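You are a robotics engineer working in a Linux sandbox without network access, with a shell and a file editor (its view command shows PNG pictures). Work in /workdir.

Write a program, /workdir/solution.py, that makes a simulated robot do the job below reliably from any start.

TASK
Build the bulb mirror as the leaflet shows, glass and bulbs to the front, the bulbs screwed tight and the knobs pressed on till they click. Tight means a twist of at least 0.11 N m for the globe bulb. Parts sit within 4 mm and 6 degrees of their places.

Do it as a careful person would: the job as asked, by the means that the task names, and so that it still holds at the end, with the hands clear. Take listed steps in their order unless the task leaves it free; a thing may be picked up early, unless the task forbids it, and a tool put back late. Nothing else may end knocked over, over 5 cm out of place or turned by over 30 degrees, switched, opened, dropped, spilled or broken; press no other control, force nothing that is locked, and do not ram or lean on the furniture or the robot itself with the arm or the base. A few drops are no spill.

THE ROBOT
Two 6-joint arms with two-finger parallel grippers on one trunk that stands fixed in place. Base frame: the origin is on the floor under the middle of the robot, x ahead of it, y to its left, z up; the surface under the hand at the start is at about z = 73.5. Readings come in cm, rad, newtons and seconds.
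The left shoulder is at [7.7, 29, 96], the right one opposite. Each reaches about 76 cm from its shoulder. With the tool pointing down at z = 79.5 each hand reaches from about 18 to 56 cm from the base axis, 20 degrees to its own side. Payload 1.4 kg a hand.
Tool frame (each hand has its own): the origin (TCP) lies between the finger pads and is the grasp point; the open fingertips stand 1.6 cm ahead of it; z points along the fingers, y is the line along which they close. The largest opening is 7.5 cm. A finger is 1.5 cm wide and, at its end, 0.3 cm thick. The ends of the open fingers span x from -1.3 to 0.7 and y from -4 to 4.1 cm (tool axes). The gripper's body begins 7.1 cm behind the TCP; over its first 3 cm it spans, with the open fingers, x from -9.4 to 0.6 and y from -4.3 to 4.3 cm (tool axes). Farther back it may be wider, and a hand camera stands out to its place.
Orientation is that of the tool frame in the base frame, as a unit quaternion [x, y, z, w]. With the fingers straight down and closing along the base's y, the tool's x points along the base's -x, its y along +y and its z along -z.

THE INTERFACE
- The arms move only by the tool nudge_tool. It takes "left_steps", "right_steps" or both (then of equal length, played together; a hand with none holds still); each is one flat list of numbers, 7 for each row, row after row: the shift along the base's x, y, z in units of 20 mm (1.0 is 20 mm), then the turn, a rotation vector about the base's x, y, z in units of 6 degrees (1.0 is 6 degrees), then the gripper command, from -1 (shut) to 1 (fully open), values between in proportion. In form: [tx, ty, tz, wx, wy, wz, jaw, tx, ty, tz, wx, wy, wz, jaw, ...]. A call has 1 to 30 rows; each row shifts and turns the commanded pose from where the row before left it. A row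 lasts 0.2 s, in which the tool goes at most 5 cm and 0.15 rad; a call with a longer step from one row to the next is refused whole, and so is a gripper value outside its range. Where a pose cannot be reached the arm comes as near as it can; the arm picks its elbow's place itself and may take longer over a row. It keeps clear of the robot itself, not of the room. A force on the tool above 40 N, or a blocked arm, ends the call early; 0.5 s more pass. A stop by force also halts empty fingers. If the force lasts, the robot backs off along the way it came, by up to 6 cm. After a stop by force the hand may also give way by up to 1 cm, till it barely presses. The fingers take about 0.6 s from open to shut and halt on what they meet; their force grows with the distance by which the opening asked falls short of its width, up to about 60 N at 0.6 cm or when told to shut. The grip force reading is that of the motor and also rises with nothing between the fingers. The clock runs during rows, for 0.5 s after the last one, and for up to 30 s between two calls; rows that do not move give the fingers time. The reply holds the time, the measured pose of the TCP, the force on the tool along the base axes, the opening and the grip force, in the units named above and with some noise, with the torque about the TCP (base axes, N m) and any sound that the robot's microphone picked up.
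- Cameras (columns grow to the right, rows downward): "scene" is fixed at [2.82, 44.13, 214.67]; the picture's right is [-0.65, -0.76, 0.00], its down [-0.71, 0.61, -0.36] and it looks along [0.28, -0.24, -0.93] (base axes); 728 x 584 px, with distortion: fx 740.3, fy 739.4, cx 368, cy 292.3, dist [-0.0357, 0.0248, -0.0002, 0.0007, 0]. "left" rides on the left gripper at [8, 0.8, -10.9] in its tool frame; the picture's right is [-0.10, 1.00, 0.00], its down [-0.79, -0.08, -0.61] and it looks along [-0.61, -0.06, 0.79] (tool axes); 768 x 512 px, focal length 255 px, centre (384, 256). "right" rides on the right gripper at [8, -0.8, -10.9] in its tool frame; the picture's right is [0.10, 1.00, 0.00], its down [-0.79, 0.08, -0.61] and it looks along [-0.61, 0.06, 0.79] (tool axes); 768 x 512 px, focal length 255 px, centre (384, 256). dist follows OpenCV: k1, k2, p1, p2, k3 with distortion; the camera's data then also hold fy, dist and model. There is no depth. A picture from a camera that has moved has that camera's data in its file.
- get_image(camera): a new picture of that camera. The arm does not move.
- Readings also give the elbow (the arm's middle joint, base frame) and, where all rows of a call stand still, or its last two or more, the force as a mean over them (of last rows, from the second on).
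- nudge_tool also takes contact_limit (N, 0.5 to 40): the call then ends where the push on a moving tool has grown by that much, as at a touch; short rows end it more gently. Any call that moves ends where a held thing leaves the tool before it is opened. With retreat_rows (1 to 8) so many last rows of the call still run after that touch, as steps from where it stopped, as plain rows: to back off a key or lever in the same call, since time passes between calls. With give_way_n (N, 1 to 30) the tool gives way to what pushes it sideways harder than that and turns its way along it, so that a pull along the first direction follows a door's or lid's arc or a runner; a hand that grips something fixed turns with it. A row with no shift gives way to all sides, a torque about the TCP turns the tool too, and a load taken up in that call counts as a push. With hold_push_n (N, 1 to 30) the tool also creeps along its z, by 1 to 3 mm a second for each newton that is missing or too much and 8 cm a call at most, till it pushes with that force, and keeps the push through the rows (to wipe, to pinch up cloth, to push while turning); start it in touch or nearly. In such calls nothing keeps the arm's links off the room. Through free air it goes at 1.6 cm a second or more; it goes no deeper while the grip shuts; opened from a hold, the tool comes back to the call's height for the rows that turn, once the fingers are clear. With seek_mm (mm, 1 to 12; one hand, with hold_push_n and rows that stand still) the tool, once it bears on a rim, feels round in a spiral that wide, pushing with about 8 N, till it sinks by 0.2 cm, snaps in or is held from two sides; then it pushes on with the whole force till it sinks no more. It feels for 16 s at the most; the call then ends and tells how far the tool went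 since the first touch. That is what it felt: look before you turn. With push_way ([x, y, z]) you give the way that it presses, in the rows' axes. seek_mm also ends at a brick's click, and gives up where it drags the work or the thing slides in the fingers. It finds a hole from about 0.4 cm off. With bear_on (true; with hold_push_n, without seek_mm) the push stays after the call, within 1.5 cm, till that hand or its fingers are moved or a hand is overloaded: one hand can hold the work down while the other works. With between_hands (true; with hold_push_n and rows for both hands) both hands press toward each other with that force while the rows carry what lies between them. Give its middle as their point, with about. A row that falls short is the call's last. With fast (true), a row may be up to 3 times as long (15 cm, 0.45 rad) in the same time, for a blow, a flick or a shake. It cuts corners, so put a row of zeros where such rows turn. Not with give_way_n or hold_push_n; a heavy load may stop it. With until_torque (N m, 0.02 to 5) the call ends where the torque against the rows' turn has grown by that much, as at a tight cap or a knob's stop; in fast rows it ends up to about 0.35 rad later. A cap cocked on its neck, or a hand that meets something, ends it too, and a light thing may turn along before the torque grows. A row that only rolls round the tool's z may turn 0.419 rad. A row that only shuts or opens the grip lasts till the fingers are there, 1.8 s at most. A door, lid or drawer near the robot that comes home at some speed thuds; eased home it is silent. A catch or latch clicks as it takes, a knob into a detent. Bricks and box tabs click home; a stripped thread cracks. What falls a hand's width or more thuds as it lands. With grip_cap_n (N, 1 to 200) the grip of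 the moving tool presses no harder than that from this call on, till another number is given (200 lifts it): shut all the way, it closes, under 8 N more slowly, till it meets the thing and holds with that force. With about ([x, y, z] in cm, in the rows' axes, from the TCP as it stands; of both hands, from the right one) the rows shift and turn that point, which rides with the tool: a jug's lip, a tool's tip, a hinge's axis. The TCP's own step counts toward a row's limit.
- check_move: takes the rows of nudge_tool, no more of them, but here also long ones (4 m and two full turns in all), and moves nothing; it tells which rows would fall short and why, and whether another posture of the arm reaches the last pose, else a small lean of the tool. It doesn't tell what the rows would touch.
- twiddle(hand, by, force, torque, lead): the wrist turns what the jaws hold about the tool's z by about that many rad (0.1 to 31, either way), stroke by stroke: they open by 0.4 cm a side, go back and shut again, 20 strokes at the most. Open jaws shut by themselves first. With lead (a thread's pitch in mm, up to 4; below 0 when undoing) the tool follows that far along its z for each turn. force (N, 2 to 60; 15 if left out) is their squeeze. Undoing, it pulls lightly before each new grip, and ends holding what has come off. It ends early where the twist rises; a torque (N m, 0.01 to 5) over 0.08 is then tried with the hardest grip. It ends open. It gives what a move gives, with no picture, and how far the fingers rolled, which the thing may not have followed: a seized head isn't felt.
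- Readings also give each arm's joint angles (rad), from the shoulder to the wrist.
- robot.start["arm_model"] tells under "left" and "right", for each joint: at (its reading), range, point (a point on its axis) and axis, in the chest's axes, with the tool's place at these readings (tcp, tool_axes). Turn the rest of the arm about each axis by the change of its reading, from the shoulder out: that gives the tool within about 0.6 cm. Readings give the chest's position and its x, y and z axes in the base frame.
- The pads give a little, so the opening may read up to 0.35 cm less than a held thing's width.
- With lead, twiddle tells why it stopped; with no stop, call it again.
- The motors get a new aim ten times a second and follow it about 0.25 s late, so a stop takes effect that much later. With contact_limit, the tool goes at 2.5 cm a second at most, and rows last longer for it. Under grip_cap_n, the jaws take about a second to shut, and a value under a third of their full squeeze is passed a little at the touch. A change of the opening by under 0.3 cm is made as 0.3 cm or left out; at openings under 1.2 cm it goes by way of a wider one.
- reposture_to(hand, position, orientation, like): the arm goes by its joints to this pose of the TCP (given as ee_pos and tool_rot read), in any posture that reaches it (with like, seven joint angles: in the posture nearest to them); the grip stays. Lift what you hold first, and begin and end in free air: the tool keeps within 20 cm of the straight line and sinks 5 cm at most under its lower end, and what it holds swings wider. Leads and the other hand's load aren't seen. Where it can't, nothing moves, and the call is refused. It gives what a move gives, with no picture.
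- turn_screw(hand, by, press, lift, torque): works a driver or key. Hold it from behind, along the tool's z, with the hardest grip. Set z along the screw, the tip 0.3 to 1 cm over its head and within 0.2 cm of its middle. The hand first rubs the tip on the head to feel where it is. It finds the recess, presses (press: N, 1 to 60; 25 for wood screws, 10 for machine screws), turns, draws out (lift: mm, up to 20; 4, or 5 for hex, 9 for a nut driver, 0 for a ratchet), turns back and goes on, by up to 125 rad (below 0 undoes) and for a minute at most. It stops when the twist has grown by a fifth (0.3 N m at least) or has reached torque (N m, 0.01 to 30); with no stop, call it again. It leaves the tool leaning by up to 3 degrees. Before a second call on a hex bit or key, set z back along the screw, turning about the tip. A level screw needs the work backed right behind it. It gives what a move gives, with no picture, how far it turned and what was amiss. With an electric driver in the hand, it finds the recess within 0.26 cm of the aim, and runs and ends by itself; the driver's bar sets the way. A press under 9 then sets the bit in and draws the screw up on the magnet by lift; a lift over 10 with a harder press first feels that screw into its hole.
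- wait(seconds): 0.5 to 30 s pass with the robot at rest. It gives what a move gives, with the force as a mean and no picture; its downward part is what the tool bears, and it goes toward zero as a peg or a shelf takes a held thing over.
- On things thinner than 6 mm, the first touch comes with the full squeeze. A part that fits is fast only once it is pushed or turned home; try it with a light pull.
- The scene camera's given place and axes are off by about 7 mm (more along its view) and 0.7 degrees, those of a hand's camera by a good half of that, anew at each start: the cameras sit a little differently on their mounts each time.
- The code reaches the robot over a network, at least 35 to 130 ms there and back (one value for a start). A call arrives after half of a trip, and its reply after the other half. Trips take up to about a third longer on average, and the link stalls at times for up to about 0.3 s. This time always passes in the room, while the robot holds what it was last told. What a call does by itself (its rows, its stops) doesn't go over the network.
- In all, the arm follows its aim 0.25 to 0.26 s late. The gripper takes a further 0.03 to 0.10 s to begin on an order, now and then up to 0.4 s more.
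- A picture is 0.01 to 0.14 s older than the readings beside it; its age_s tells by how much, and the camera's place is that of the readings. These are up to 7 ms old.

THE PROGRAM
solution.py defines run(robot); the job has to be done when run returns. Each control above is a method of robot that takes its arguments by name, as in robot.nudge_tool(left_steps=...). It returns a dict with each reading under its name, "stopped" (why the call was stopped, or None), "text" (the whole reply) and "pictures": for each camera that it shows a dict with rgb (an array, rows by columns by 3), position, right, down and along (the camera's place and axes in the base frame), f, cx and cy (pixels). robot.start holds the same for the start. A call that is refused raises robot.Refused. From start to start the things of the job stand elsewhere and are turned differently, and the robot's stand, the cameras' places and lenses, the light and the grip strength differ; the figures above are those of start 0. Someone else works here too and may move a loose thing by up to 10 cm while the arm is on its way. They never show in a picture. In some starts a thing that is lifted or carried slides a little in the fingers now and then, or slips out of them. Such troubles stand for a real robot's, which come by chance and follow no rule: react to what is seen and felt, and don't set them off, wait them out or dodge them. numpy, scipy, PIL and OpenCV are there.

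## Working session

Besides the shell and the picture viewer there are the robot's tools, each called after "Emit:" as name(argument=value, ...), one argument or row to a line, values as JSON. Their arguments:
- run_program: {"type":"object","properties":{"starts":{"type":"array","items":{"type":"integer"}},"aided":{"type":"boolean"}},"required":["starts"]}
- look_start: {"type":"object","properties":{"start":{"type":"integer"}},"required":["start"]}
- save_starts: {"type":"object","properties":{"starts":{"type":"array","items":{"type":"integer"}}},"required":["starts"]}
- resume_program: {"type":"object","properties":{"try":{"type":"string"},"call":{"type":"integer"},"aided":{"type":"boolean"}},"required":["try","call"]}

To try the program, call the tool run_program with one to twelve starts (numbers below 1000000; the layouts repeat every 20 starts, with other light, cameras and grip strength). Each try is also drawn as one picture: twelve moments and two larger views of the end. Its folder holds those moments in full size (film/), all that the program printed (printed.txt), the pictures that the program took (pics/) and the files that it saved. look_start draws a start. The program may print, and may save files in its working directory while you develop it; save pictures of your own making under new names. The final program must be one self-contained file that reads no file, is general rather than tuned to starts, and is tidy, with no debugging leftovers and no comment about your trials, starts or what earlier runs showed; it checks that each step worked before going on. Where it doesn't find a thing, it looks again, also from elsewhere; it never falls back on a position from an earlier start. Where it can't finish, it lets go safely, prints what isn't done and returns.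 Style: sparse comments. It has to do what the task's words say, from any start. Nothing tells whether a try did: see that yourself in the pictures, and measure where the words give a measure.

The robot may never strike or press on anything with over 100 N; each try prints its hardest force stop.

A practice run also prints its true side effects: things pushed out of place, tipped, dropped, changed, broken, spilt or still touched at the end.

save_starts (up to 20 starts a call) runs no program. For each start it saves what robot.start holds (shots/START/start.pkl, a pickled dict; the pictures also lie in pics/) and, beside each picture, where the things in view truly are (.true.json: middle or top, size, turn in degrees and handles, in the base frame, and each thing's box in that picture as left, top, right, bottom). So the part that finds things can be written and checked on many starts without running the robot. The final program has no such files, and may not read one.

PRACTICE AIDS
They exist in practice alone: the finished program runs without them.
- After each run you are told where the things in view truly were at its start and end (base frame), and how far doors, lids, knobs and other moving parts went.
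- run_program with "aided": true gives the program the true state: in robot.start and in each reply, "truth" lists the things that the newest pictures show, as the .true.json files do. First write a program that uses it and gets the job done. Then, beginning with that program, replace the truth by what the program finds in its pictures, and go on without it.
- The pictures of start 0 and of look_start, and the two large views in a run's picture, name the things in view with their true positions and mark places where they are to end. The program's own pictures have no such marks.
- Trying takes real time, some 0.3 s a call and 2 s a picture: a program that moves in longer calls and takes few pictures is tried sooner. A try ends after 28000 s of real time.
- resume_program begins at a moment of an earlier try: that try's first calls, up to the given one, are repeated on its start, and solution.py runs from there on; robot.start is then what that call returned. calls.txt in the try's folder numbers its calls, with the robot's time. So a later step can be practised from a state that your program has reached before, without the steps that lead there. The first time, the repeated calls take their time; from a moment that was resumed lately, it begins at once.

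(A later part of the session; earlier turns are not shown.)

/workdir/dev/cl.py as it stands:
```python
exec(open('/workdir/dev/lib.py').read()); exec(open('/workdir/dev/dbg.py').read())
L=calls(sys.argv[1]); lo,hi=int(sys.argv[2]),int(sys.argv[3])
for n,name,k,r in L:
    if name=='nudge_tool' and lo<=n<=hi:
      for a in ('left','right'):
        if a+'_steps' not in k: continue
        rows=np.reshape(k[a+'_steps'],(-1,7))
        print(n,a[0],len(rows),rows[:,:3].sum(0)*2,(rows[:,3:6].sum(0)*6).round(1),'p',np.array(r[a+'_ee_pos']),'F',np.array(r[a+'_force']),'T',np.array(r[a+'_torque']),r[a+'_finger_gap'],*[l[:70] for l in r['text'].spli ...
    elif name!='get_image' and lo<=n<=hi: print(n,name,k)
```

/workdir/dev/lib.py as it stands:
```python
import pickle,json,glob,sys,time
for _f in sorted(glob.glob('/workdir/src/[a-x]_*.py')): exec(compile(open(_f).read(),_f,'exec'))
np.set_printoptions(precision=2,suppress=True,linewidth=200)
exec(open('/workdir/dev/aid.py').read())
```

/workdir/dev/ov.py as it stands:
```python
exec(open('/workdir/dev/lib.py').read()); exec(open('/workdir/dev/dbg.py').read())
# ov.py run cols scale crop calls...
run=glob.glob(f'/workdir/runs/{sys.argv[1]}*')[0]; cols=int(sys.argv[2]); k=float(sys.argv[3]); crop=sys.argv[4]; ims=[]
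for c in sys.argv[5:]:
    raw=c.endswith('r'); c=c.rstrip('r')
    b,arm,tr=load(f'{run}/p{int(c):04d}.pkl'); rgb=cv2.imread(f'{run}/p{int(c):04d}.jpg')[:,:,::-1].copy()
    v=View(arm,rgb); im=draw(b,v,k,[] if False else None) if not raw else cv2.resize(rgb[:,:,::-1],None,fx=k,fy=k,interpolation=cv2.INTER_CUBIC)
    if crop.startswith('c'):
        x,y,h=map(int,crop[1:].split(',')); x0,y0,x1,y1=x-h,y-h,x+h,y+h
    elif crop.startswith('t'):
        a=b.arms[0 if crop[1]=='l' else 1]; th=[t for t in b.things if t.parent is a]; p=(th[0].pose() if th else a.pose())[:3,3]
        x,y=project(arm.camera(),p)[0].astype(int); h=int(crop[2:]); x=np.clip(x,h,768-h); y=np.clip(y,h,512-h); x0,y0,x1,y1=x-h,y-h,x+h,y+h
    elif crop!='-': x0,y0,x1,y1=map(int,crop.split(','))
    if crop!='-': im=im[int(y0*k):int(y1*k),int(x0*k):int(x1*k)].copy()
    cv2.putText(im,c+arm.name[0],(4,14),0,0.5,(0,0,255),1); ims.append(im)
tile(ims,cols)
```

Emit:
resume_program(
  try="022_start5",
  call=208,
)

```text
start 5: the program did not end by itself; ended at 1806 s after 794 calls; force stops 0; side effects: lamp bulb on the floor; picture: runs/024_start5/film.png
truly, at the start (base frame, cm): mirror base middle [37.8, -1.6, 75.5], turned -94.0 degrees; mirror post middle [39.0, 27.7, 76.0], turned -90.0 degrees; mirror post middle [39.0, 20.0, 76.0], turned -90.0 degrees; mirror top rail middle [38.4, 35.6, 76.0], turned 0.0 degrees; gold finial middle [22.4, 33.5, 75.5], turned -46.0 degrees; gold finial middle [24.6, 17.8, 75.5], turned 25.0 degrees; mirror pane middle [47.6, -34.0, 82.1], turned -91.0 degrees; globe bulb middle [30.7, -26.2, 77.3], turned -91.0 degrees; globe bulb middle [30.6, -33.6, 77.3], turned -91.0 degrees; globe bulb middle [30.4, -41.0, 77.3], turned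 -91.0 degrees; globe bulb middle [38.2, -26.4, 77.3], turned -91.0 degrees; globe bulb middle [38.1, -33.8, 77.3], turned -91.0 degrees; globe bulb middle [37.9, -41.2, 77.3], turned -91.0 degrees; control knob middle [24.1, -29.5, 74.8], turned -91.0 degrees; control knob middle [24.1, -36.6, 74.8], turned -131.0 degrees; frame parts tray middle [36.2, 28.0, 74.3], turned -90.0 degrees
truly, at the end (base frame, cm): mirror base middle [47.7, -1.4, 75.5], turned -91.0 degrees; mirror post middle [49.1, -11.9, 85.8], turned -91.0 degrees; mirror post middle [49.4, 9.0, 85.8], turned -91.0 degrees; mirror top rail middle [49.3, -1.4, 94.3], turned 89.0 degrees; gold finial middle [50.1, 9.0, 97.7], turned 43.0 degrees; gold finial middle [49.7, -11.9, 97.7], turned -81.0 degrees; mirror pane middle [50.3, -1.5, 84.4], turned -91.0 degrees; globe bulb middle [33.7, -20.3, 76.6], turned 137.0 degrees; globe bulb middle [45.8, 8.4, 78.4], turned -17.0 degrees; globe bulb middle [33.8, 26.1, 75.5], turned 84.0 degrees; globe bulb middle [28.9, 30.5, 75.5], turned -158.0 degrees; globe bulb middle [42.6, -17.8, 76.3], turned -8.0 degrees; control knob middle [44.6, -5.3, 77.5], turned 14.0 degrees; control knob middle [44.8, 2.5, 77.5], turned -66.0 degrees; mirror leaflet middle [67.7, -3.8, 86.8], turned -98.0 degrees; bulb tray middle [38.7, -29.1, 74.8], turned -91.0 degrees
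 959 r po0.46/1/2 kn0.86/1/1 ba0.50/2/0 kn0.76/0/0 pa0.23/1/1 bu0.13/1/3 bu0.15/2/8
  found bulb [ 47.51 -17.76  78.46] 0.0
SEAT 10 bulb right
  look 963 r po0.55/2/4 ba0.52/1/1 bu0.16/0/1 bu0.06/0/6 bu0.16/2/8
  look 965 r po0.27/1/2 ba0.67/1/1 bu0.55/3/1 bu0.07/0/6 bu0.17/2/6
grasp bulb 967 [ 0.21  0.1  -0.04] [-0.41  0.04 -0.1 ]
  look 970 r po0.46/1/3 ba0.52/1/1 bu0.52/2/2 bu0.08/2/5 bu0.22/2/6
checkpoint fetched 970 t 1735.2
  look 973 r ra0.64/1/1 ba0.65/1/1 kn0.83/0/0 po0.51/0/0 bu0.51/5/1 fr0.71/0/0 pa0.67/0/2 bu0.15/1/2
  look 976 l fi0.46/2/3 ra0.48/1/1 fr0.81/1/1 po0.54/1/1 bu0.51/4/4 ba0.78/2/0 bu0.23/4/3
seen 976 d [-0.23  0.05  2.62] [-0.  -3.1  0.2] sd [0.4 0.6 0.3] F [0.42 0.3  0.59] gap 3.74
  look 978 r ra0.62/0/1 ba0.60/2/1 po0.52/1/0 kn0.80/0/0 bu0.57/1/1 fr0.77/0/0 pa0.72/1/2 bu0.18/1/2
  look 979 l po0.54/1/0 ra0.48/1/1 ba0.81/1/0 fr0.78/0/0 fi0.54/0/1 bu0.29/2/1 bu0.21/2/3
near 980 d [-0.04  0.11  1.58] [-0.   0.8  0.4] sd [0.5 1.  0.3] F [-0.4 -1.1  0. ] gap 3.74
near 981 d [0.15 0.07 1.61] [-0.2 -0.2 -0.2] sd [0.5 1.  0.3] F [ 2.29 -0.11 -0.55] gap 3.74
near 982 d [ 0.03 -0.04  1.46] [-0.1 -0.4  0.3] sd [0.6 1.  0.3] F [ 1.3   0.8  -0.33] gap 3.74
checkpoint lined up 982 t 1762.4
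press 983 d [-0.18 -0.03  1.23] [-0.2  0.5  0.7] sd [0.6 1.1 0.3] F [ 0.2  0.4 -0.1] gap 3.74 0.2
press 984 d [-0.02  0.06  0.86] [-0.1  0.3  0.6] sd [0.6 1.1 0.3] F [1.62 0.19 0.76] gap 3.74 1.1
press 985 d [0.09 0.02 0.47] [-0.1  0.   0.6] sd [0.6 1.1 0.3] F [1.62 1.09 0.77] gap 3.74 1.1
press 986 d [-0.03  0.07  0.17] [ 0.1 -0.   0.2] sd [0.6 1.1 0.4] F [0.83 0.39 1.08] gap 3.74 1.4
press 987 d [-0.03  0.02 -0.01] [0.1 0.  0.1] sd [0.7 1.1 0.4] F [ 0.84 -0.41  1.68] gap 3.74 2.0
first 989 d [ 0.13 -0.09 -0.09] [  -0.3   -0.9 -150. ] sd [0.9 1.3 0.5] F [0.41 1.3  0.2 ] gap 3.74 150.0
  look 991 l fr0.74/0/0 ra0.53/0/3 po0.51/0/1 fi0.60/0/1 bu0.65/1/4
started 991 d [ 0.29 -0.13 -0.18] [   0.3   -1.3 -150. ] sd [1.6 2.2 0.3] F [0.82 1.19 0.79] gap 3.74
  look 993 l fr0.83/0/0 ra0.54/0/3 po0.55/0/1 fi0.61/0/1 bu0.36/4/10
  look 994 r ra0.54/1/1 ba0.46/2/2 po0.48/1/1 kn0.72/1/1 kn0.72/0/1 po0.41/0/0 pa0.62/1/1 bu0.23/2/4 bu0.18/2/2 bu0.26/3/5 bu0.30/3/6
released 994 d [-0.04  0.    0.43] [-0.1  0.   0.1] sd [0.8 0.8 1.5] F [-0.08  1.4   0.61] gap 5.04 0.4
  look 996 r ra0.64/1/2 ba0.55/1/1 kn0.79/1/1 po0.47/1/0 fr0.75/0/1 pa0.74/1/2 bu0.11/1/2 bu0.20/2/6
TROUBLE 1000 Lost('the bulb is not where it was') tighten < insert < fit < fill < <lambda>
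WATCHDOG 1001
```

```bash
cd /workdir; grep -v "^  look" runs/024_start5/printed.txt | grep -v -E "^(press|near|seen|checkpoint)" | cut -c1-190 | head -120
```

```text
STAND [47.29 -1.54] 3.508354649267438e-15 11
shove right [-9.6  6. ] 1 11
push 1 0.53 1.1523729931107027 [ 1.4 -5.8  1.5]
push 6 0.98 1.018159992245856 [ 2.9 -5.3  1.8]
push 11 0.47 1.2157747257667069 [ 7.4 -3.4  1.5]
push 11 0.54 1.5134786512361273 [ 4.8 -1.4 -1.5]
push 11 0.6 1.680044336253033 [ 2.6 -2.4 -0.6]
push 11 0.54 1.5119470446103236 [ 0.2 -1.7  1.6]
guess [  33.42   -2.73 -118.49]
truly [  32.7    -3.37 -121.12]
shove right [14.5  4. ] 0 2
push 0 0.46 1.2346184978073893 [-2.8 -6.   0.8]
push 0 0.38 1.24669095028446 [ -2.5 -11.7   8. ]
push 0 0.38 1.2092358285690779 [ -1.1 -15.    9.8]
push 0 0.31 1.17509387399042 [ -1.5 -19.1  18. ]
guess [  32.67   -3.37 -121.06]
truly [  32.7    -3.11 -120.75]
shove right [ 6.4 -6. ] 2 25
push 1 0.36 1.1726563848393283 [-7.2  4.1  2.3]
push 7 1.05 1.2155087182533748 [-11.2   0.4  -0.7]
push 13 0.8 1.0751250222608064 [-11.7   2.2   3.2]
push 17 0.17 0.8379782051194127 [-10.    0.4   1.4]
push 21 0.27 1.1646333106757254 [-9.2 -1.6  0.1]
push 25 0.39 1.188432758468224 [-11.1  -3.   -0.6]
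push 25 0.74 1.4290327267908935 [-9.  -4.   0.3]
push 25 0.64 1.5433460744129945 [-6.3 -3.8  0.5]
push 25 0.61 1.400459543789097 [-2.6  1.1  0.5]
guess [ 47.37  -2.58 -91.  ]
truly [ 47.32  -5.84 -90.64]
shove left [-6.4 -6. ] 2 1
push 0 0.23 1.3507488572152084 [-3.2 -0.3  6. ]
push 0 0.25 1.3234487695632993 [-3.9 -3.3  7.7]
push 0 0.31 1.2859687940375721 [-8.2 -2.6  9.8]
push 0 0.31 1.2437261528092307 [-8.5 -1.8 11.7]
guess [ 47.38  -5.88 -90.52]
truly [ 47.35  -5.9  -90.63]
shove right [14.5 -4. ] 1 6
push 1 0.37 1.437916659665646 [ -4.  -10.2  15.6]
push 5 0.48 1.4019920531779917 [ -6.2 -13.6  18. ]
push 5 0.51 1.4111427508874215 [ -3.8 -14.1  19.7]
push 5 0.49 1.3784738346482612 [ -6.6 -17.9  20.1]
push 6 0.79 1.3879455978736246 [-4.9 -9.5 11.3]
guess [ 48.68  -1.92 -89.18]
truly [ 48.42  -1.86 -90.31]
SEAT 3 rail left
grasp rail 303 [-0.01  0.06  0.15] [ 0.03  0.18 -0.55]
left 337 d [ 0.02 -0.01  0.03] [-0.1 -0.1 -0.4] sd [0.3 0.6 0.5] F [ 0.3  0.1 -1.2] gap 4.55
SEAT 4 finial right
grasp finial 345 [-0.1  -0.    0.05] [ 0.12 -0.12 -0.01]
left 370 d [-0.   -0.02 -0.11] [ 0.1 -0.   0.5] sd [0.4 0.4 0.6] F [-0.8  2.1  0.9] gap 2.88
SEAT 5 finial left
grasp finial 376 [-0.1  -0.02 -0.04] [ 0.01  0.23 -0.52]
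left 406 d [0.05 0.09 0.01] [-0.4  0.2 -0.2] sd [0.4 0.4 1.4] F [ 0.43 -3.4  -0.69] gap 2.86
SEAT 6 knob left
grasp knob 416 [-0.06 -0.17  0.07] [-0.06  0.23 -0.34]
   !434  heard: snap
left 438 d [0.02 0.   0.02] [ 0.2 -0.  -0. ] sd [0.3 0.4 0.2] F [ 1.08  2.41 -1.7 ] gap 3.3
SEAT 7 knob right
TROUBLE 441 Lost('the knob is not where it was') close_in < seize < pick < fetch < fill < <lambda>
  found bulb tray [ 39.52 -29.27  73.48] -90.0
  found knob [ 27.76 -25.03  73.89] -0.0
SEAT 7 knob left
grasp knob 474 [ 0.1  -0.06  0.02] [ 0.27 -0.09  0.55]
   !509  heard: snap
left 513 d [-0.06 -0.    0.06] [ 0.1 -0.  -0. ] sd [0.3 0.4 0.2] F [ 1.69  1.22 -1.1 ] gap 3.37
SEAT 8 bulb right
grasp bulb 520 [-0.03 -0.14  0.02] [-0.08  0.32  0.01]
TROUBLE 530 Blocked("a move lies out of the right arm's reach") step < carry_to < line_up < fit < fill < <lambda>
TROUBLE 550 Blocked("a move lies out of the right arm's reach") step < carry_to < line_up < fit < fill < <lambda>
first 566 d [ 0.36 -0.63  0.56] [  -0.2   -1.5 -103.4] sd [1.  1.2 0.8] F [ 1.09 -0.9  -0.62] gap 3.96 103.6
started 568 d [ 0.35 -0.6   0.56] [  -0.3   -1.5 -103.9] sd [2.1 2.1 1.3] F [ 1.82 -0.51  1.17] gap 3.96
released 571 d [ 0.01 -0.    0.47] [ 0.  0. -0.] sd [0.8 0.8 1.5] F [0.  0.7 0. ] gap 4.97 0.1
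TROUBLE 578 Lost('the bulb is not where it was') tighten < insert < fit < fill < <lambda>
TROUBLE 611 Failed('the bulb cannot be found') recover
SEAT 8 bulb right
grasp bulb 620 [ 0.14 -0.02  0.11] [ 0.24  0.08 -0.03]
first 640 d [ 0.25 -0.39  0.53] [  -0.    -0.4 -133.8] sd [1.  1.2 0.7] F [0.42 0.6  1.2 ] gap 3.96 134.7
started 642 d [ 0.28 -0.34  0.54] [  -0.1   -0.3 -134. ] sd [2.  2.  1.2] F [-0.4   0.3  -0.09] gap 3.96
released 645 d [ 0.03 -0.    0.46] [ 0.   0.  -0.1] sd [0.8 0.8 1.5] F [-0.29  1.3   0.51] gap 4.97 0.3
   !646  heard: thud
TROUBLE 650 Blocked("a move lies out of the right arm's reach") trace < line < let_go < tighten < insert < fit < fill < <lambda>
SEAT 8 bulb right
grasp bulb 658 [-0.03 -0.05  0.11] [ 0.13 -0.05 -0.05]
TROUBLE 662 Blocked('the right arm found no way') go < travel < line_up < fit < fill < <lambda>
TROUBLE 663 Blocked('the right arm found no way') go < travel < line_up < fit < fill < <lambda>
SEAT 9 bulb right
TROUBLE 675 Lost('the bulb is not where it was') close_in < seize < pick < fetch < fill < <lambda>
  found bulb tray [ 39.32 -29.49  73.35] -91.0
TROUBLE 706 Failed('the bulb cannot be found') recover
SEAT 9 bulb right
grasp bulb 714 [0.02 0.08 0.07] [ 0.01  0.01 -0.1 ]
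TROUBLE 717 NoPlan('the bulb cannot be fitted as it is held') orient < fit < fill < <lambda>
SEAT 9 bulb right
grasp bulb 734 [ 0.06  0.03 -0.03] [0.05 0.28 0.16]
first 750 d [ 0.22 -0.52  0.67] [   0.2   -2.  -119.7] sd [1.5 1.6 1. ] F [ 0.79  0.9  -0.72] gap 3.96 119.8
started 752 d [ 0.31 -0.54  0.66] [  -0.1   -1.7 -119.4] sd [2.  2.  0.9] F [0.62 1.5  0.28] gap 3.96
released 754 d [-0.   -0.    0.47] [ 0. -0.  0.] sd [0.8 0.8 1.5] F [ 0.1 -1.2  0.3] gap 4.95 0.0
TROUBLE 761 Lost('the bulb is not where it was') tighten < insert < fit < fill < <lambda>
TROUBLE 792 Failed('the bulb cannot be found') recover
SEAT 9 bulb right
grasp bulb 798 [ 0.09  0.02 -0.05] [-0.1   0.55 -0.02]
TROUBLE 849 Failed('the bulb does not go in') fit < fill < <lambda>
first 884 d [ 0.15 -0.31  0.6 ] [   0.1   -1.8 -119.6] sd [4.2 4.2 1.1] F [-0.49  1.11  0.2 ] gap 3.96 120.3
started 886 d [ 0.08 -0.28  0.36] [   0.1   -1.4 -119.4] sd [4.4 4.4 0.9] F [1.52 1.09 0.87] gap 3.96
released 888 d [0.   0.   0.47] [ 0. -0. -0.] sd [0.8 0.8 1.5] F [-0.02  0.89 -1.41] gap 4.95 0.0
TROUBLE 895 Lost('the bulb is not where it was') tighten < insert < fit < fill < <lambda>
SEAT 10 bulb right
grasp bulb 903 [-0.06  0.03  0.05] [0.09 0.4  0.09]
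first 924 d [-0.26 -0.32  0.04] [  -1.1   -0.1 -149.4] sd [0.9 1.1 0.6] F [-0.2 -0.1  0.1] gap 3.96 150.2
started 926 d [-0.25 -0.31  0.06] [  -1.2    0.1 -149.5] sd [2.  1.9 1.2] F [-1.01  1.5  -0.37] gap 3.96
released 929 d [ 0.   -0.01  0.46] [0.1 0.  0. ] sd [0.8 0.8 1.5] F [-1.3   1.2  -0.16] gap 4.95 0.1
TROUBLE 936 Lost('the bulb is not where it was') tighten < insert < fit < fill < <lambda>
  found bulb [ 47.51 -17.76  78.46] 0.0
SEAT 10 bulb right
grasp bulb 967 [ 0.21  0.1  -0.04] [-0.41  0.04 -0.1 ]
first 989 d [ 0.13 -0.09 -0.09] [  -0.3   -0.9 -150. ] sd [0.9 1.3 0.5] F [0.41 1.3  0.2 ] gap 3.74 150.0
started 991 d [ 0.29 -0.13 -0.18] [   0.3   -1.3 -150. ] sd [1.6 2.2 0.3] F [0.82 1.19 0.79] gap 3.74
released 994 d [-0.04  0.    0.43] [-0.1  0.   0.1] sd [0.8 0.8 1.5] F [-0.08  1.4   0.61] gap 5.04 0.4
TROUBLE 1000 Lost('the bulb is not where it was') tighten < insert < fit < fill < <lambda>
WATCHDOG 1001
```

```bash
cd /workdir; awk '/^SEAT 8/{c++} c==1' runs/024_start5/printed.txt | cut -c1-200 | head -52; python dev/cl.py 024_start5 560 578 | cut -c1-150
```

```text
SEAT 8 bulb right
  look 516 r bu0.43/1/2 bu0.07/0/0 bu0.09/1/0 bu0.05/0/1 bu0.07/0/1
  look 519 r bu0.17/4/1 bu0.80/1/1 bu0.54/1/1 bu0.87/1/1 bu0.54/1/0
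grasp bulb 520 [-0.03 -0.14  0.02] [-0.08  0.32  0.01]
  look 523 r bu0.30/4/2 bu0.85/1/1 bu0.60/1/1 bu0.51/1/0 bu0.67/1/2
checkpoint fetched 523 t 838.0
  look 527 r ba0.66/1/2 kn0.51/2/1 ra0.62/5/1 po0.60/1/0 bu0.70/1/1 pa0.60/1/1
  look 530 l ra0.49/1/3 fr0.72/1/2 po0.61/1/2 kn0.81/1/1 ba0.78/2/0 pa0.16/0/1 bu0.53/3/3
seen 530 d [-0.09  0.06  2.71] [0.6 4.6 0.7] sd [0.5 0.7 0.3] F [2.51 1.   0.47] gap 3.98
TROUBLE 530 Blocked("a move lies out of the right arm's reach") step < carry_to < line_up < fit < fill < <lambda>
  look 533 r ra0.65/2/1 bu0.68/1/1 ba0.62/2/1 kn0.51/1/0 pa0.61/1/1 po0.38/1/1 fr0.36/2/1
  look 536 l ra0.71/1/1 po0.53/2/1 ba0.54/0/1 kn0.73/1/0 kn0.63/2/1 po0.67/1/0 bu0.53/1/3 bu0.50/0/0
seen 536 d [-0.23  0.13  2.53] [-0.6 -0.2 -0.4] sd [0.8 0.3 0.3] F [-1.39 -0.    0.52] gap 3.98
  look 538 r ra0.62/2/1 ba0.52/1/1 kn0.48/1/0 bu0.49/0/0 po0.37/1/1 pa0.68/1/1 fr0.38/1/1
  look 539 l ba0.53/1/0 po0.55/1/0 ra0.70/1/0 po0.66/0/0 kn0.77/1/0 kn0.65/1/0 bu0.58/1/1
near 540 d [0.01 0.03 1.6 ] [-0.5  0.3 -0.1] sd [0.7 0.5 0.3] F [-1.49 -1.1   0.62] gap 3.98
checkpoint lined up 540 t 883.2
press 541 d [-0.1   0.09  1.23] [ 0.4  0.  -0.1] sd [0.7 0.6 0.4] F [3.01 0.9  0.96] gap 3.98 0.3
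press 542 d [-0.01  0.19  0.87] [0.6 0.1 0.2] sd [0.8 0.6 0.4] F [-1.15  1.09  3.62] gap 3.96 3.0
  look 545 r fr0.45/1/2 ra0.65/1/2 ba0.61/1/1 kn0.54/1/1 bu0.51/0/2 pa0.69/1/1 po0.48/0/0 po0.37/1/1
  look 547 r ra0.62/1/1 ba0.59/1/1 po0.53/1/0 kn0.50/1/0 fr0.27/0/1 pa0.72/0/1 po0.21/0/1 bu0.50/1/1
  look 550 l ra0.69/1/1 po0.53/1/1 kn0.88/1/1 ba0.53/0/1 bu0.62/2/2 po0.51/0/0
seen 550 d [-0.34  0.1   2.67] [3.  3.  0.1] sd [1.9 0.5 0.3] F [2.4  0.1  0.17] gap 3.96
TROUBLE 550 Blocked("a move lies out of the right arm's reach") step < carry_to < line_up < fit < fill < <lambda>
  look 553 r ra0.62/1/1 ba0.67/1/1 kn0.54/0/0 bu0.73/1/1 kn0.63/0/1 pa0.70/1/1 po0.42/1/1 fr0.44/1/1
  look 557 l ra0.55/1/3 fr0.57/1/1 po0.61/2/1 bu0.35/1/2 fi0.52/1/4 ba0.82/2/0
seen 557 d [-0.36  0.14  2.32] [ 0.6 -0.1 -1.1] sd [1.8 1.2 0.7] F [ 1.1   0.4  -0.01] gap 3.96
  look 559 r ra0.60/3/1 ba0.32/1/1 kn0.55/0/1 po0.35/1/0 fr0.34/2/1 pa0.70/1/1 bu0.70/0/1
  look 560 l po0.60/1/0 ra0.57/1/1 ba0.78/1/0 fr0.69/1/0 fi0.54/1/1 bu0.43/1/2
near 561 d [-0.2   0.65  1.52] [-0.3  0.2  0.4] sd [0.5 0.7 0.5] F [3.01 0.5  0.36] gap 3.96
near 562 d [ 0.04 -0.07  1.54] [-0.3  0.1  0.3] sd [0.5 0.7 0.5] F [-1.09 -0.    0.41] gap 3.96
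checkpoint lined up 562 t 920.8
press 563 d [-0.07  0.04  1.27] [ 0.1 -0.1 -0.4] sd [0.6 0.8 0.5] F [0.82 0.8  1.29] gap 3.96 0.9
press 564 d [ 0.04 -0.04  1.07] [-0.1  0.1  0.4] sd [0.6 0.8 0.5] F [2.34 0.99 2.77] gap 3.96 2.4
press 565 d [ 0.04 -0.05  0.8 ] [-0.3  0.1  0.2] sd [0.6 0.8 0.5] F [3.36 1.09 4.26] gap 3.96 3.8
first 566 d [ 0.36 -0.63  0.56] [  -0.2   -1.5 -103.4] sd [1.  1.2 0.8] F [ 1.09 -0.9  -0.62] gap 3.96 103.6
  look 568 l fr0.83/1/0 ba0.83/1/1 ra0.56/2/1 po0.58/2/1 fi0.48/1/1 bu0.39/3/2
started 568 d [ 0.35 -0.6   0.56] [  -0.3   -1.5 -103.9] sd [2.1 2.1 1.3] F [ 1.82 -0.51  1.17] gap 3.96
  look 570 l fr0.81/0/0 ba0.49/1/1 ra0.58/1/1 po0.60/1/1 fi0.52/1/1 bu0.36/3/5
  look 571 r ra0.82/1/1 ba0.51/1/2 po0.41/1/0 fr0.54/1/1 bu0.26/2/7
released 571 d [ 0.01 -0.    0.47] [ 0.  0. -0.] sd [0.8 0.8 1.5] F [0.  0.7 0. ] gap 4.97 0.1
  look 573 r ra0.58/3/1 ba0.28/5/1 po0.11/1/1 kn0.59/4/1 fr0.43/1/1 pa0.58/1/1 po0.41/2/1 bu0.23/3/7
TROUBLE 578 Lost('the bulb is not where it was') tighten < insert < fit < fill < <lambda>
  look 583 r bu0.24/5/3 ba0.53/1/2 po0.56/1/1 pa0.61/1/0 po0.59/1/0
  look 585 l fi0.49/2/3 ra0.58/2/1 fr0.73/1/1 po0.42/1/1 ba0.76/2/0 kn0.85/1/0 pa0.23/0/1 kn0.84/2/0 bu0.23/1/4
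  look 587 r ra0.40/1/3 kn0.92/1/4 ba0.34/2/1 po0.45/4/1 fr0.76/2/0 bu0.24/4/6
  look 589 l fr0.78/1/2 po0.53/2/1 ra0.57/1/1 ba0.60/2/0 kn0.82/1/0 kn0.74/1/0 pa0.48/1/1 po0.62/1/0
  look 591 l ra0.42/1/3 po0.44/0/1 fr0.64/1/1 ba0.70/1/0
  look 593 r ra0.60/1/3 kn0.86/0/1 ba0.59/1/0 po0.48/2/0 fr0.75/0/0
  look 595 r ra0.59/2/2 fi0.74/1/1 ba0.54/1/1 kn0.81/1/0 kn0.83/0/0 po0.41/0/1 pa0.21/0/1 po0.45/1/0 bu0.03/0/1 fr0.52/0/0
  look 597 l fr0.75/1/1 po0.62/1/1 ba0.61/0/0
  look 599 l fr0.81/1/1 po0.57/2/1 kn0.91/1/1 ba0.62/1/0
561 r 6 [0.46 0.07 0.76] [-0.9  0.4 -0.4] p [42.31  8.98 81.67] F [-0.4 -3.   0.5] T [ 0.04 -0.04  0.03] 3.96 
562 r 4 [ 0.03  0.01 -0.5 ] [ 1.  -0.5 -0. ] p [42.29  8.77 80.97] F [-0.4  1.1  0. ] T [-0.01  0.   -0.05] 3.96 
563 r 3 [ 0.37  0.06 -0.05] [ 0.3 -0.2 -0.1] p [42.56  8.88 81.04] F [-1.3 -0.8  0.8] T [ 0.01 -0.03  0.01] 3.96 
564 r 4 [ 0.35 -0.07 -0.04] [-0.4  0.1  0.1] p [42.76  8.77 80.95] F [-2.8 -2.3  1. ] T [-0.03 -0.03 -0.03] 3.96 
565 r 3 [0.36 0.04 0.04] [ 0.4 -0.1 -0.1] p [43.03  8.77 80.94] F [-4.3 -3.3  1.1] T [-0.01 -0.08 -0.02] 3.96 
566 r 24 [-0.13 -0.13  0.54] [105.4  -0.5  -0.9] p [43.1   8.43 80.58] F [ 0.6 -1.1 -0.9] T [-0.03  0.06  0.01] 3.96 {'until_torque': 0.3}
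567 r 2 [-0. -0. -0.] [-0.  0. -0.] p [43.11  8.45 80.61] F [-1.2 -1.8 -0.5] T [-0.02  0.02 -0.01] 3.96 
569 r 1 [0. 0. 0.] [0. 0. 0.] p [43.16  8.68 81.07] F [0.  0.  0.7] T [-0.05 -0.02 -0.03] 4.97 
572 r 18 [ 0.18 -0.25 -0.37] [-106.9    0.3    1.3] p [43.74  9.56 82.03] F [-3.1  2.8  5.6] T [ 0.22 -0.02  0.07] 4.97 
574 r 6 [-0.49 -0.88 -1.61] [-2.7  4.3  0.9] p [42.94  7.76 79.61] F [-1.3 -2.8  0.9] T [ 0.01 -0.04  0.02] 4.97 
575 r 1 [0. 0. 0.] [0. 0. 0.] p [42.97  7.71 79.6 ] F [-1.1 -2.4  0. ] T [-0.01  0.   -0.01] 0.0 {'grip_cap_n': 20}
576 r 1 [0. 0. 0.] [0. 0. 0.] p [42.89  7.62 79.58] F [-0.6 -3.   0.1] T [ 0.01 -0.03  0.03] 4.86 
577 r 9 [-2.93  1.21  1.65] [ 0.4 -1.3 -0.7] p [39.95  8.9  80.94] F [-0.1 -3.2  1.4] T [-0.04  0.03  0.  ] 4.86 
578 r 6 [-1.29  0.48  0.59] [-0.1 -0.  -0. ] p [38.61  9.52 81.54] F [-1.2 -3.7  0.6] T [0.   0.   0.01] 4.86 
```

```bash
cd /workdir; python dev/ov.py 024_start5 3 2.5 tr100 536 539 557 560 568 570; cp v/a.png v/b.png; python dev/ov.py 024_start5 3 1.6 224,60,544,330 538 559 571 573 547 553
```

```text
(no output)
```

View /workdir/v/b.png

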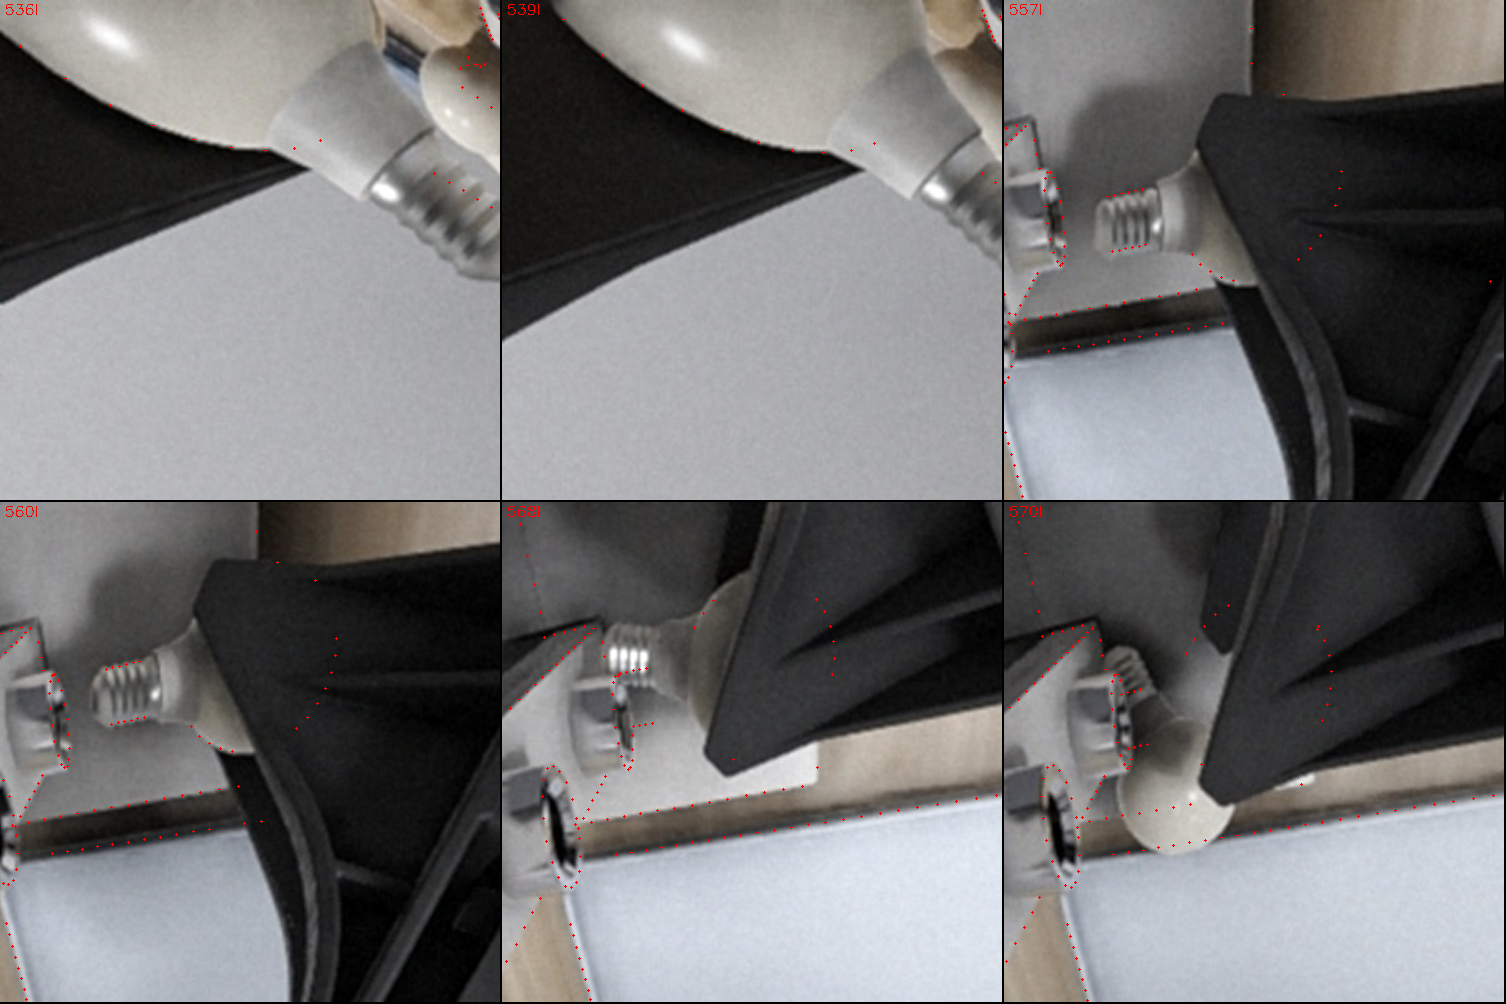

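View /workdir/v/a.png

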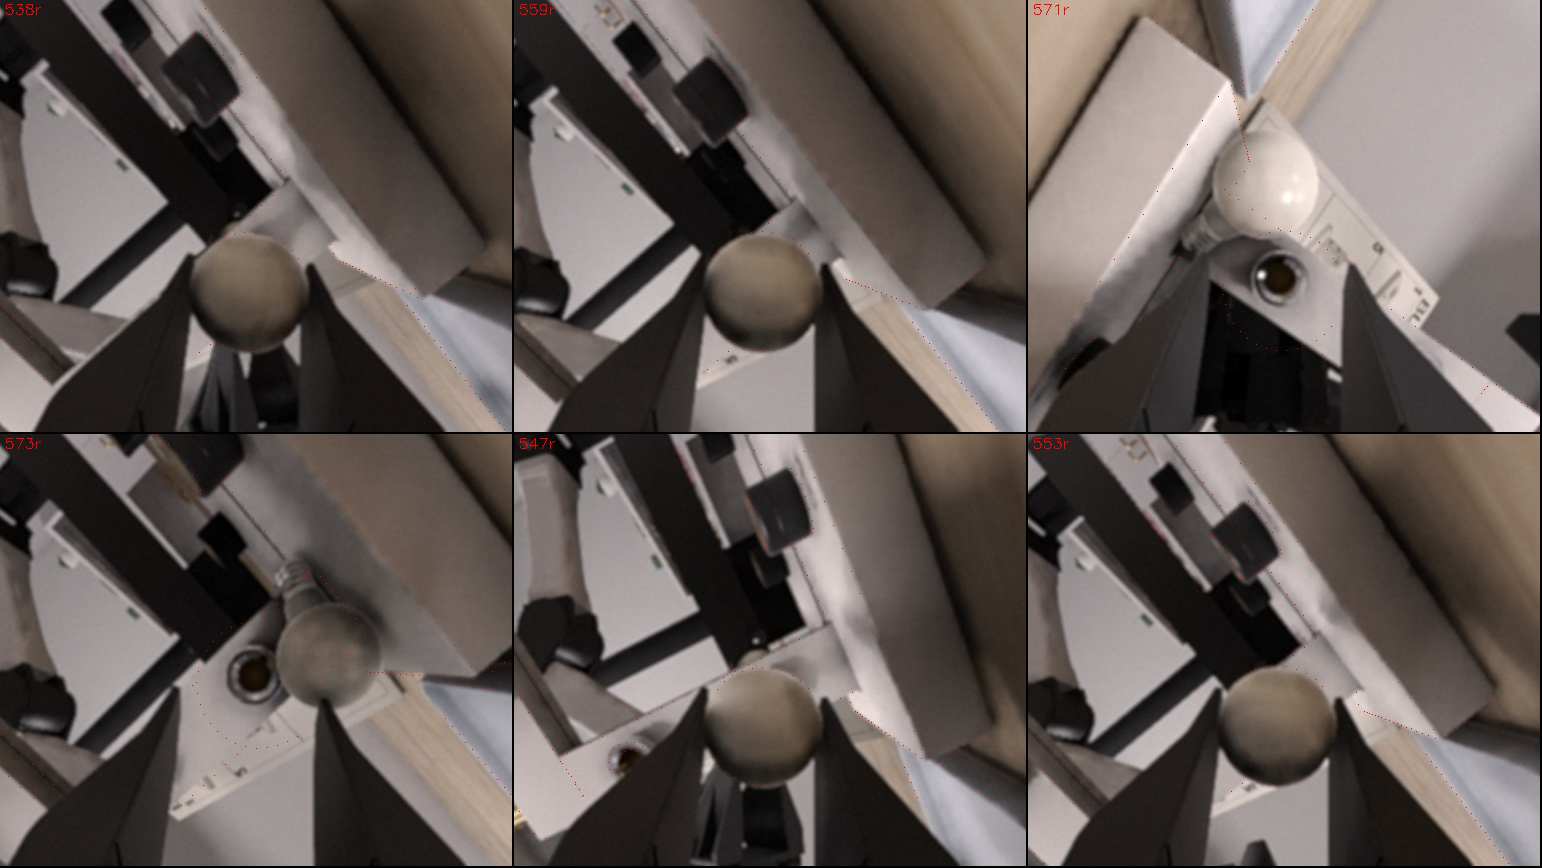

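```bash
cd /workdir; sed -n '1,93p' src/b_shape.py; sed -n '/^def bulb_shape/,/^def [a-z]*_shape/p' src/b_shape.py; grep -n "BULB_TIP\|PIVOT\|NESTS =\|SOCKETS\|def socket" src/b_shape.py; sed -n '/^def socket/,/^$/p' src/b_shape.py; grep -E "^(seen|started)" runs/024_start5/printed.txt | awk '$2>600{printf "%s%s ",substr($1,1,2),$2}'
```

```text
# ---------------------------------------------------------------- shapes of the things

class Shape:
    """Edges that a camera can match, and rounded boxes that hide or obstruct."""

    def __init__(self):
        self.creases, self.flanks, self.balls, self.solids, self.groups = [], [], [], [], 0

    def line(self, a, b, n1, n2=None, weight=1.0, trim=0.15):
        a, b = np.array(a, float), np.array(b, float)
        length, along = norm(b - a), unit(b - a)
        count = int(min(4 + length * 1.2, length * 4 + 1))
        self.groups += 1
        for u in trim + (length - 2 * trim) * (np.arange(count) + 0.5) / count:
            self.creases.append(np.r_[a + along * u, along, n1, n1 if n2 is None else n2,
                                      weight, length / count, self.groups])

    def ring(self, T, radius, n1=(0, 1), n2=None, weight=1.0, count=18):
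        """A circle about the z of T between two faces, whose normals are (radial, axial)."""
        n2 = n2 or n1
        for k in range(count):
            out, along, up, centre = (T @ rz(360 * k / count))[:3].T
            self.groups += k % (count // 2) == 0
            self.creases.append(np.r_[centre + out * radius, along, out * n1[0] + up * n1[1],
                                      out * n2[0] + up * n2[1], weight, 6.28 * radius / count, self.groups])

    def cone(self, T, r0, h0, r1, h1, weight=1.0):
        length = np.hypot(h1 - h0, r1 - r0)
        count = int(length / 0.3 + 1.5)
        self.groups += 2
        for u in 0.1 + 0.8 * (np.arange(count) + 0.5) / count:
            self.flanks.append(np.r_[apply(T, Z * (h0 + (h1 - h0) * u)), T[:3, 2], r0 + (r1 - r0) * u,
                                     (r0 - r1) / (h1 - h0), weight, length / count, self.groups])

    def solid(self, low, high, rounding=0.0):
        low, high = np.array(low, float), np.array(high, float)
        self.solids.append(np.r_[(low + high) / 2, np.maximum((high - low) / 2 - rounding, 0), rounding])

    def box(self, low, high, weight=1.0):
        self.solid(low, high)
        axes = np.eye(3)
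        for k, si, sj in itertools.product(range(3), (-1, 1), (-1, 1)):
            i, j = (k + 1) % 3, (k + 2) % 3
            a = np.array(low, float)
            a[i], a[j] = (low, high)[si > 0][i], (low, high)[sj > 0][j]
            self.line(a, a + axes[k] * (high[k] - low[k]), axes[i] * si, axes[j] * sj, weight)

    def outline(self, T, half_x, half_y, weight=1.0, trim=0.3):
        corners = apply(T, np.array([(-1, -1, 0), (1, -1, 0), (1, 1, 0), (-1, 1, 0)]) * (half_x, half_y, 0))
        for k in range(4):
            self.line(corners[k - 1], corners[k], T[:3, 2], None, weight, trim)

    def finish(self):
        self.creases = np.reshape(self.creases, (-1, 15))
        self.flanks = np.reshape(self.flanks, (-1, 11))
        self.solids = np.reshape(self.solids, (-1, 7))
        probes = []
        for s in self.solids:
            steps = [np.linspace(-h, h, int(h / 1.3 + 2) if h > 0.25 else 1) for h in s[3:6]]
            points = np.stack(grid(*steps), 1)
            points = points[(abs(abs(points) - s[3:6]) < 0.26).sum(1) >= 2]
            probes += [np.r_[s[:3] + p, s[6]] for p in points]
        self.probes = np.reshape(probes, (-1, 4))
        return self

    def edges(self, eye):
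        """Rows of point, tangent, weight, spacing and group of the edges that face the eye."""
        E = self.creases
        sight = unit(eye - E[:, :3])
        facing = np.maximum((sight * E[:, 6:9]).sum(1), (sight * E[:, 9:12]).sum(1))
        rows = [np.c_[E[:, :6], E[:, 12:]][facing > 0.1]]
        F = self.flanks
        axis = F[:, 3:6]
        height = ((eye - F[:, :3]) * axis).sum(1)
        radial = eye - F[:, :3] - height[:, None] * axis
        cos = ((F[:, 6] - F[:, 7] * height) / (norm(radial) + 1e-9))[:, None]
        for sign in (0, 1):
            sin = (2 * sign - 1) * np.sqrt(np.maximum(1 - cos ** 2, 0))
            out = unit(radial) * cos + np.cross(axis, unit(radial)) * sin
            rows.append(np.c_[F[:, :3] + out * F[:, 6:7], unit(axis - out * F[:, 7:8]), F[:, 8:10],
                              F[:, 10] - sign][abs(cos[:, 0]) < 0.9])
        for radius in self.balls:
            a, k = unit(eye), np.arange(36)
            u = unit(np.cross(a, (0.3, 0.5, 0.81)))
            out = u * np.cos(k * np.pi / 18)[:, None] + np.cross(a, u) * np.sin(k * np.pi / 18)[:, None]
            sin = min(radius / norm(eye), 0.99)
            points = radius * (a * sin + out * np.sqrt(1 - sin ** 2))
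            rows.append(np.c_[points, np.cross(a, out), np.tile((1, radius * 0.17), (36, 1)),
                              self.groups + 1 + k // 12][points[:, 2] > -0.85 * radius])
        return np.vstack(rows)

def bulb_shape():
    s = Shape()
    s.balls.append(BULB_RADIUS)
    s.cone(EYE, 0.65, 0.3 - BULB_TIP, 0.65, -2.7)
    s.solid(-np.full(3, BULB_RADIUS), np.full(3, BULB_RADIUS), BULB_RADIUS)
    s.solid((-0.65, -0.65, -BULB_TIP), (0.65, 0.65, -1), 0.5)
    return s.finish()


def knob_shape():
99:MOUTH, BULB_TIP, BULB_RADIUS = -2.8, 4.4, 2.0
100:SOCKETS = {'post': [move(0, MOUTH, z) @ rx(90) for z in (6.8, 14.4)],
103:NESTS = [move(x, y, 4.98) for y in (-5.5, 2.0) for x in (7.4, 0, -7.4)]
104:PIVOT = move(0, 0, -3.8)
109:    for T in SOCKETS[kind]:
151:    s.cone(EYE, 0.65, 0.3 - BULB_TIP, 0.65, -2.7)
153:    s.solid((-0.65, -0.65, -BULB_TIP), (0.65, 0.65, -1), 0.5)
se630 st642 se743 st752 se806 se818 se830 se841 se852 se865 se877 st886 se912 st926 se976 st991 
```

```bash
cd /workdir; awk '/^SEAT 8/{c++} c>=2' runs/024_start5/printed.txt | grep -B1 -E "^(seen|started|near)" | grep look | awk '{printf "%s%s ",$2,$3}'; python dev/ov.py 024_start5 5 1.9 tr80 630 633 642 743 746 752 877 880 886 912 915 926 976 979 991
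```

```text
630l 633l 642l 742r 745r 752r 805r 808r 817r 820r 829r 832r 840r 843r 851r 854r 864r 867r 876r 879r 886r 912l 915l 926l 976l 979l 991l Traceback (most recent call last):
  File "/workdir/dev/ov.py", line 6, in <module>
    b,arm,tr=load(f'{run}/p{int(c):04d}.pkl'); rgb=cv2.imread(f'{run}/p{int(c):04d}.jpg')[:,:,::-1].copy()
             ~~~~^^^^^^^^^^^^^^^^^^^^^^^^^^^^
  File "<string>", line 39, in load
FileNotFoundError: [Errno 2] No such file or directory: '/workdir/runs/024_start5/p0743.pkl'
```

```bash
cd /workdir; python dev/ov.py 024_start5 5 1.9 tr80 630 633 642 742 745 912 915 926 976 991; ls runs/024_start5/c*.pkl | tr '\n' ' ' | sed 's/runs.024_start5.//g'
```

```text
c0209.pkl c0306.pkl c0318.pkl c0337.pkl c0348.pkl c0357.pkl c0370.pkl c0379.pkl c0389.pkl c0406.pkl c0419.pkl c0428.pkl c0438.pkl c0477.pkl c0487.pkl c0501.pkl c0513.pkl c0523.pkl c0540.pkl c0562.pkl c0623.pkl c0635.pkl c0661.pkl c0663.pkl c0717.pkl c0737.pkl c0746.pkl c0801.pkl c0809.pkl c0821.pkl c0833.pkl c0844.pkl c0856.pkl c0868.pkl c0880.pkl c0895.pkl c0906.pkl c0917.pkl c0970.pkl c0982.pkl 
```

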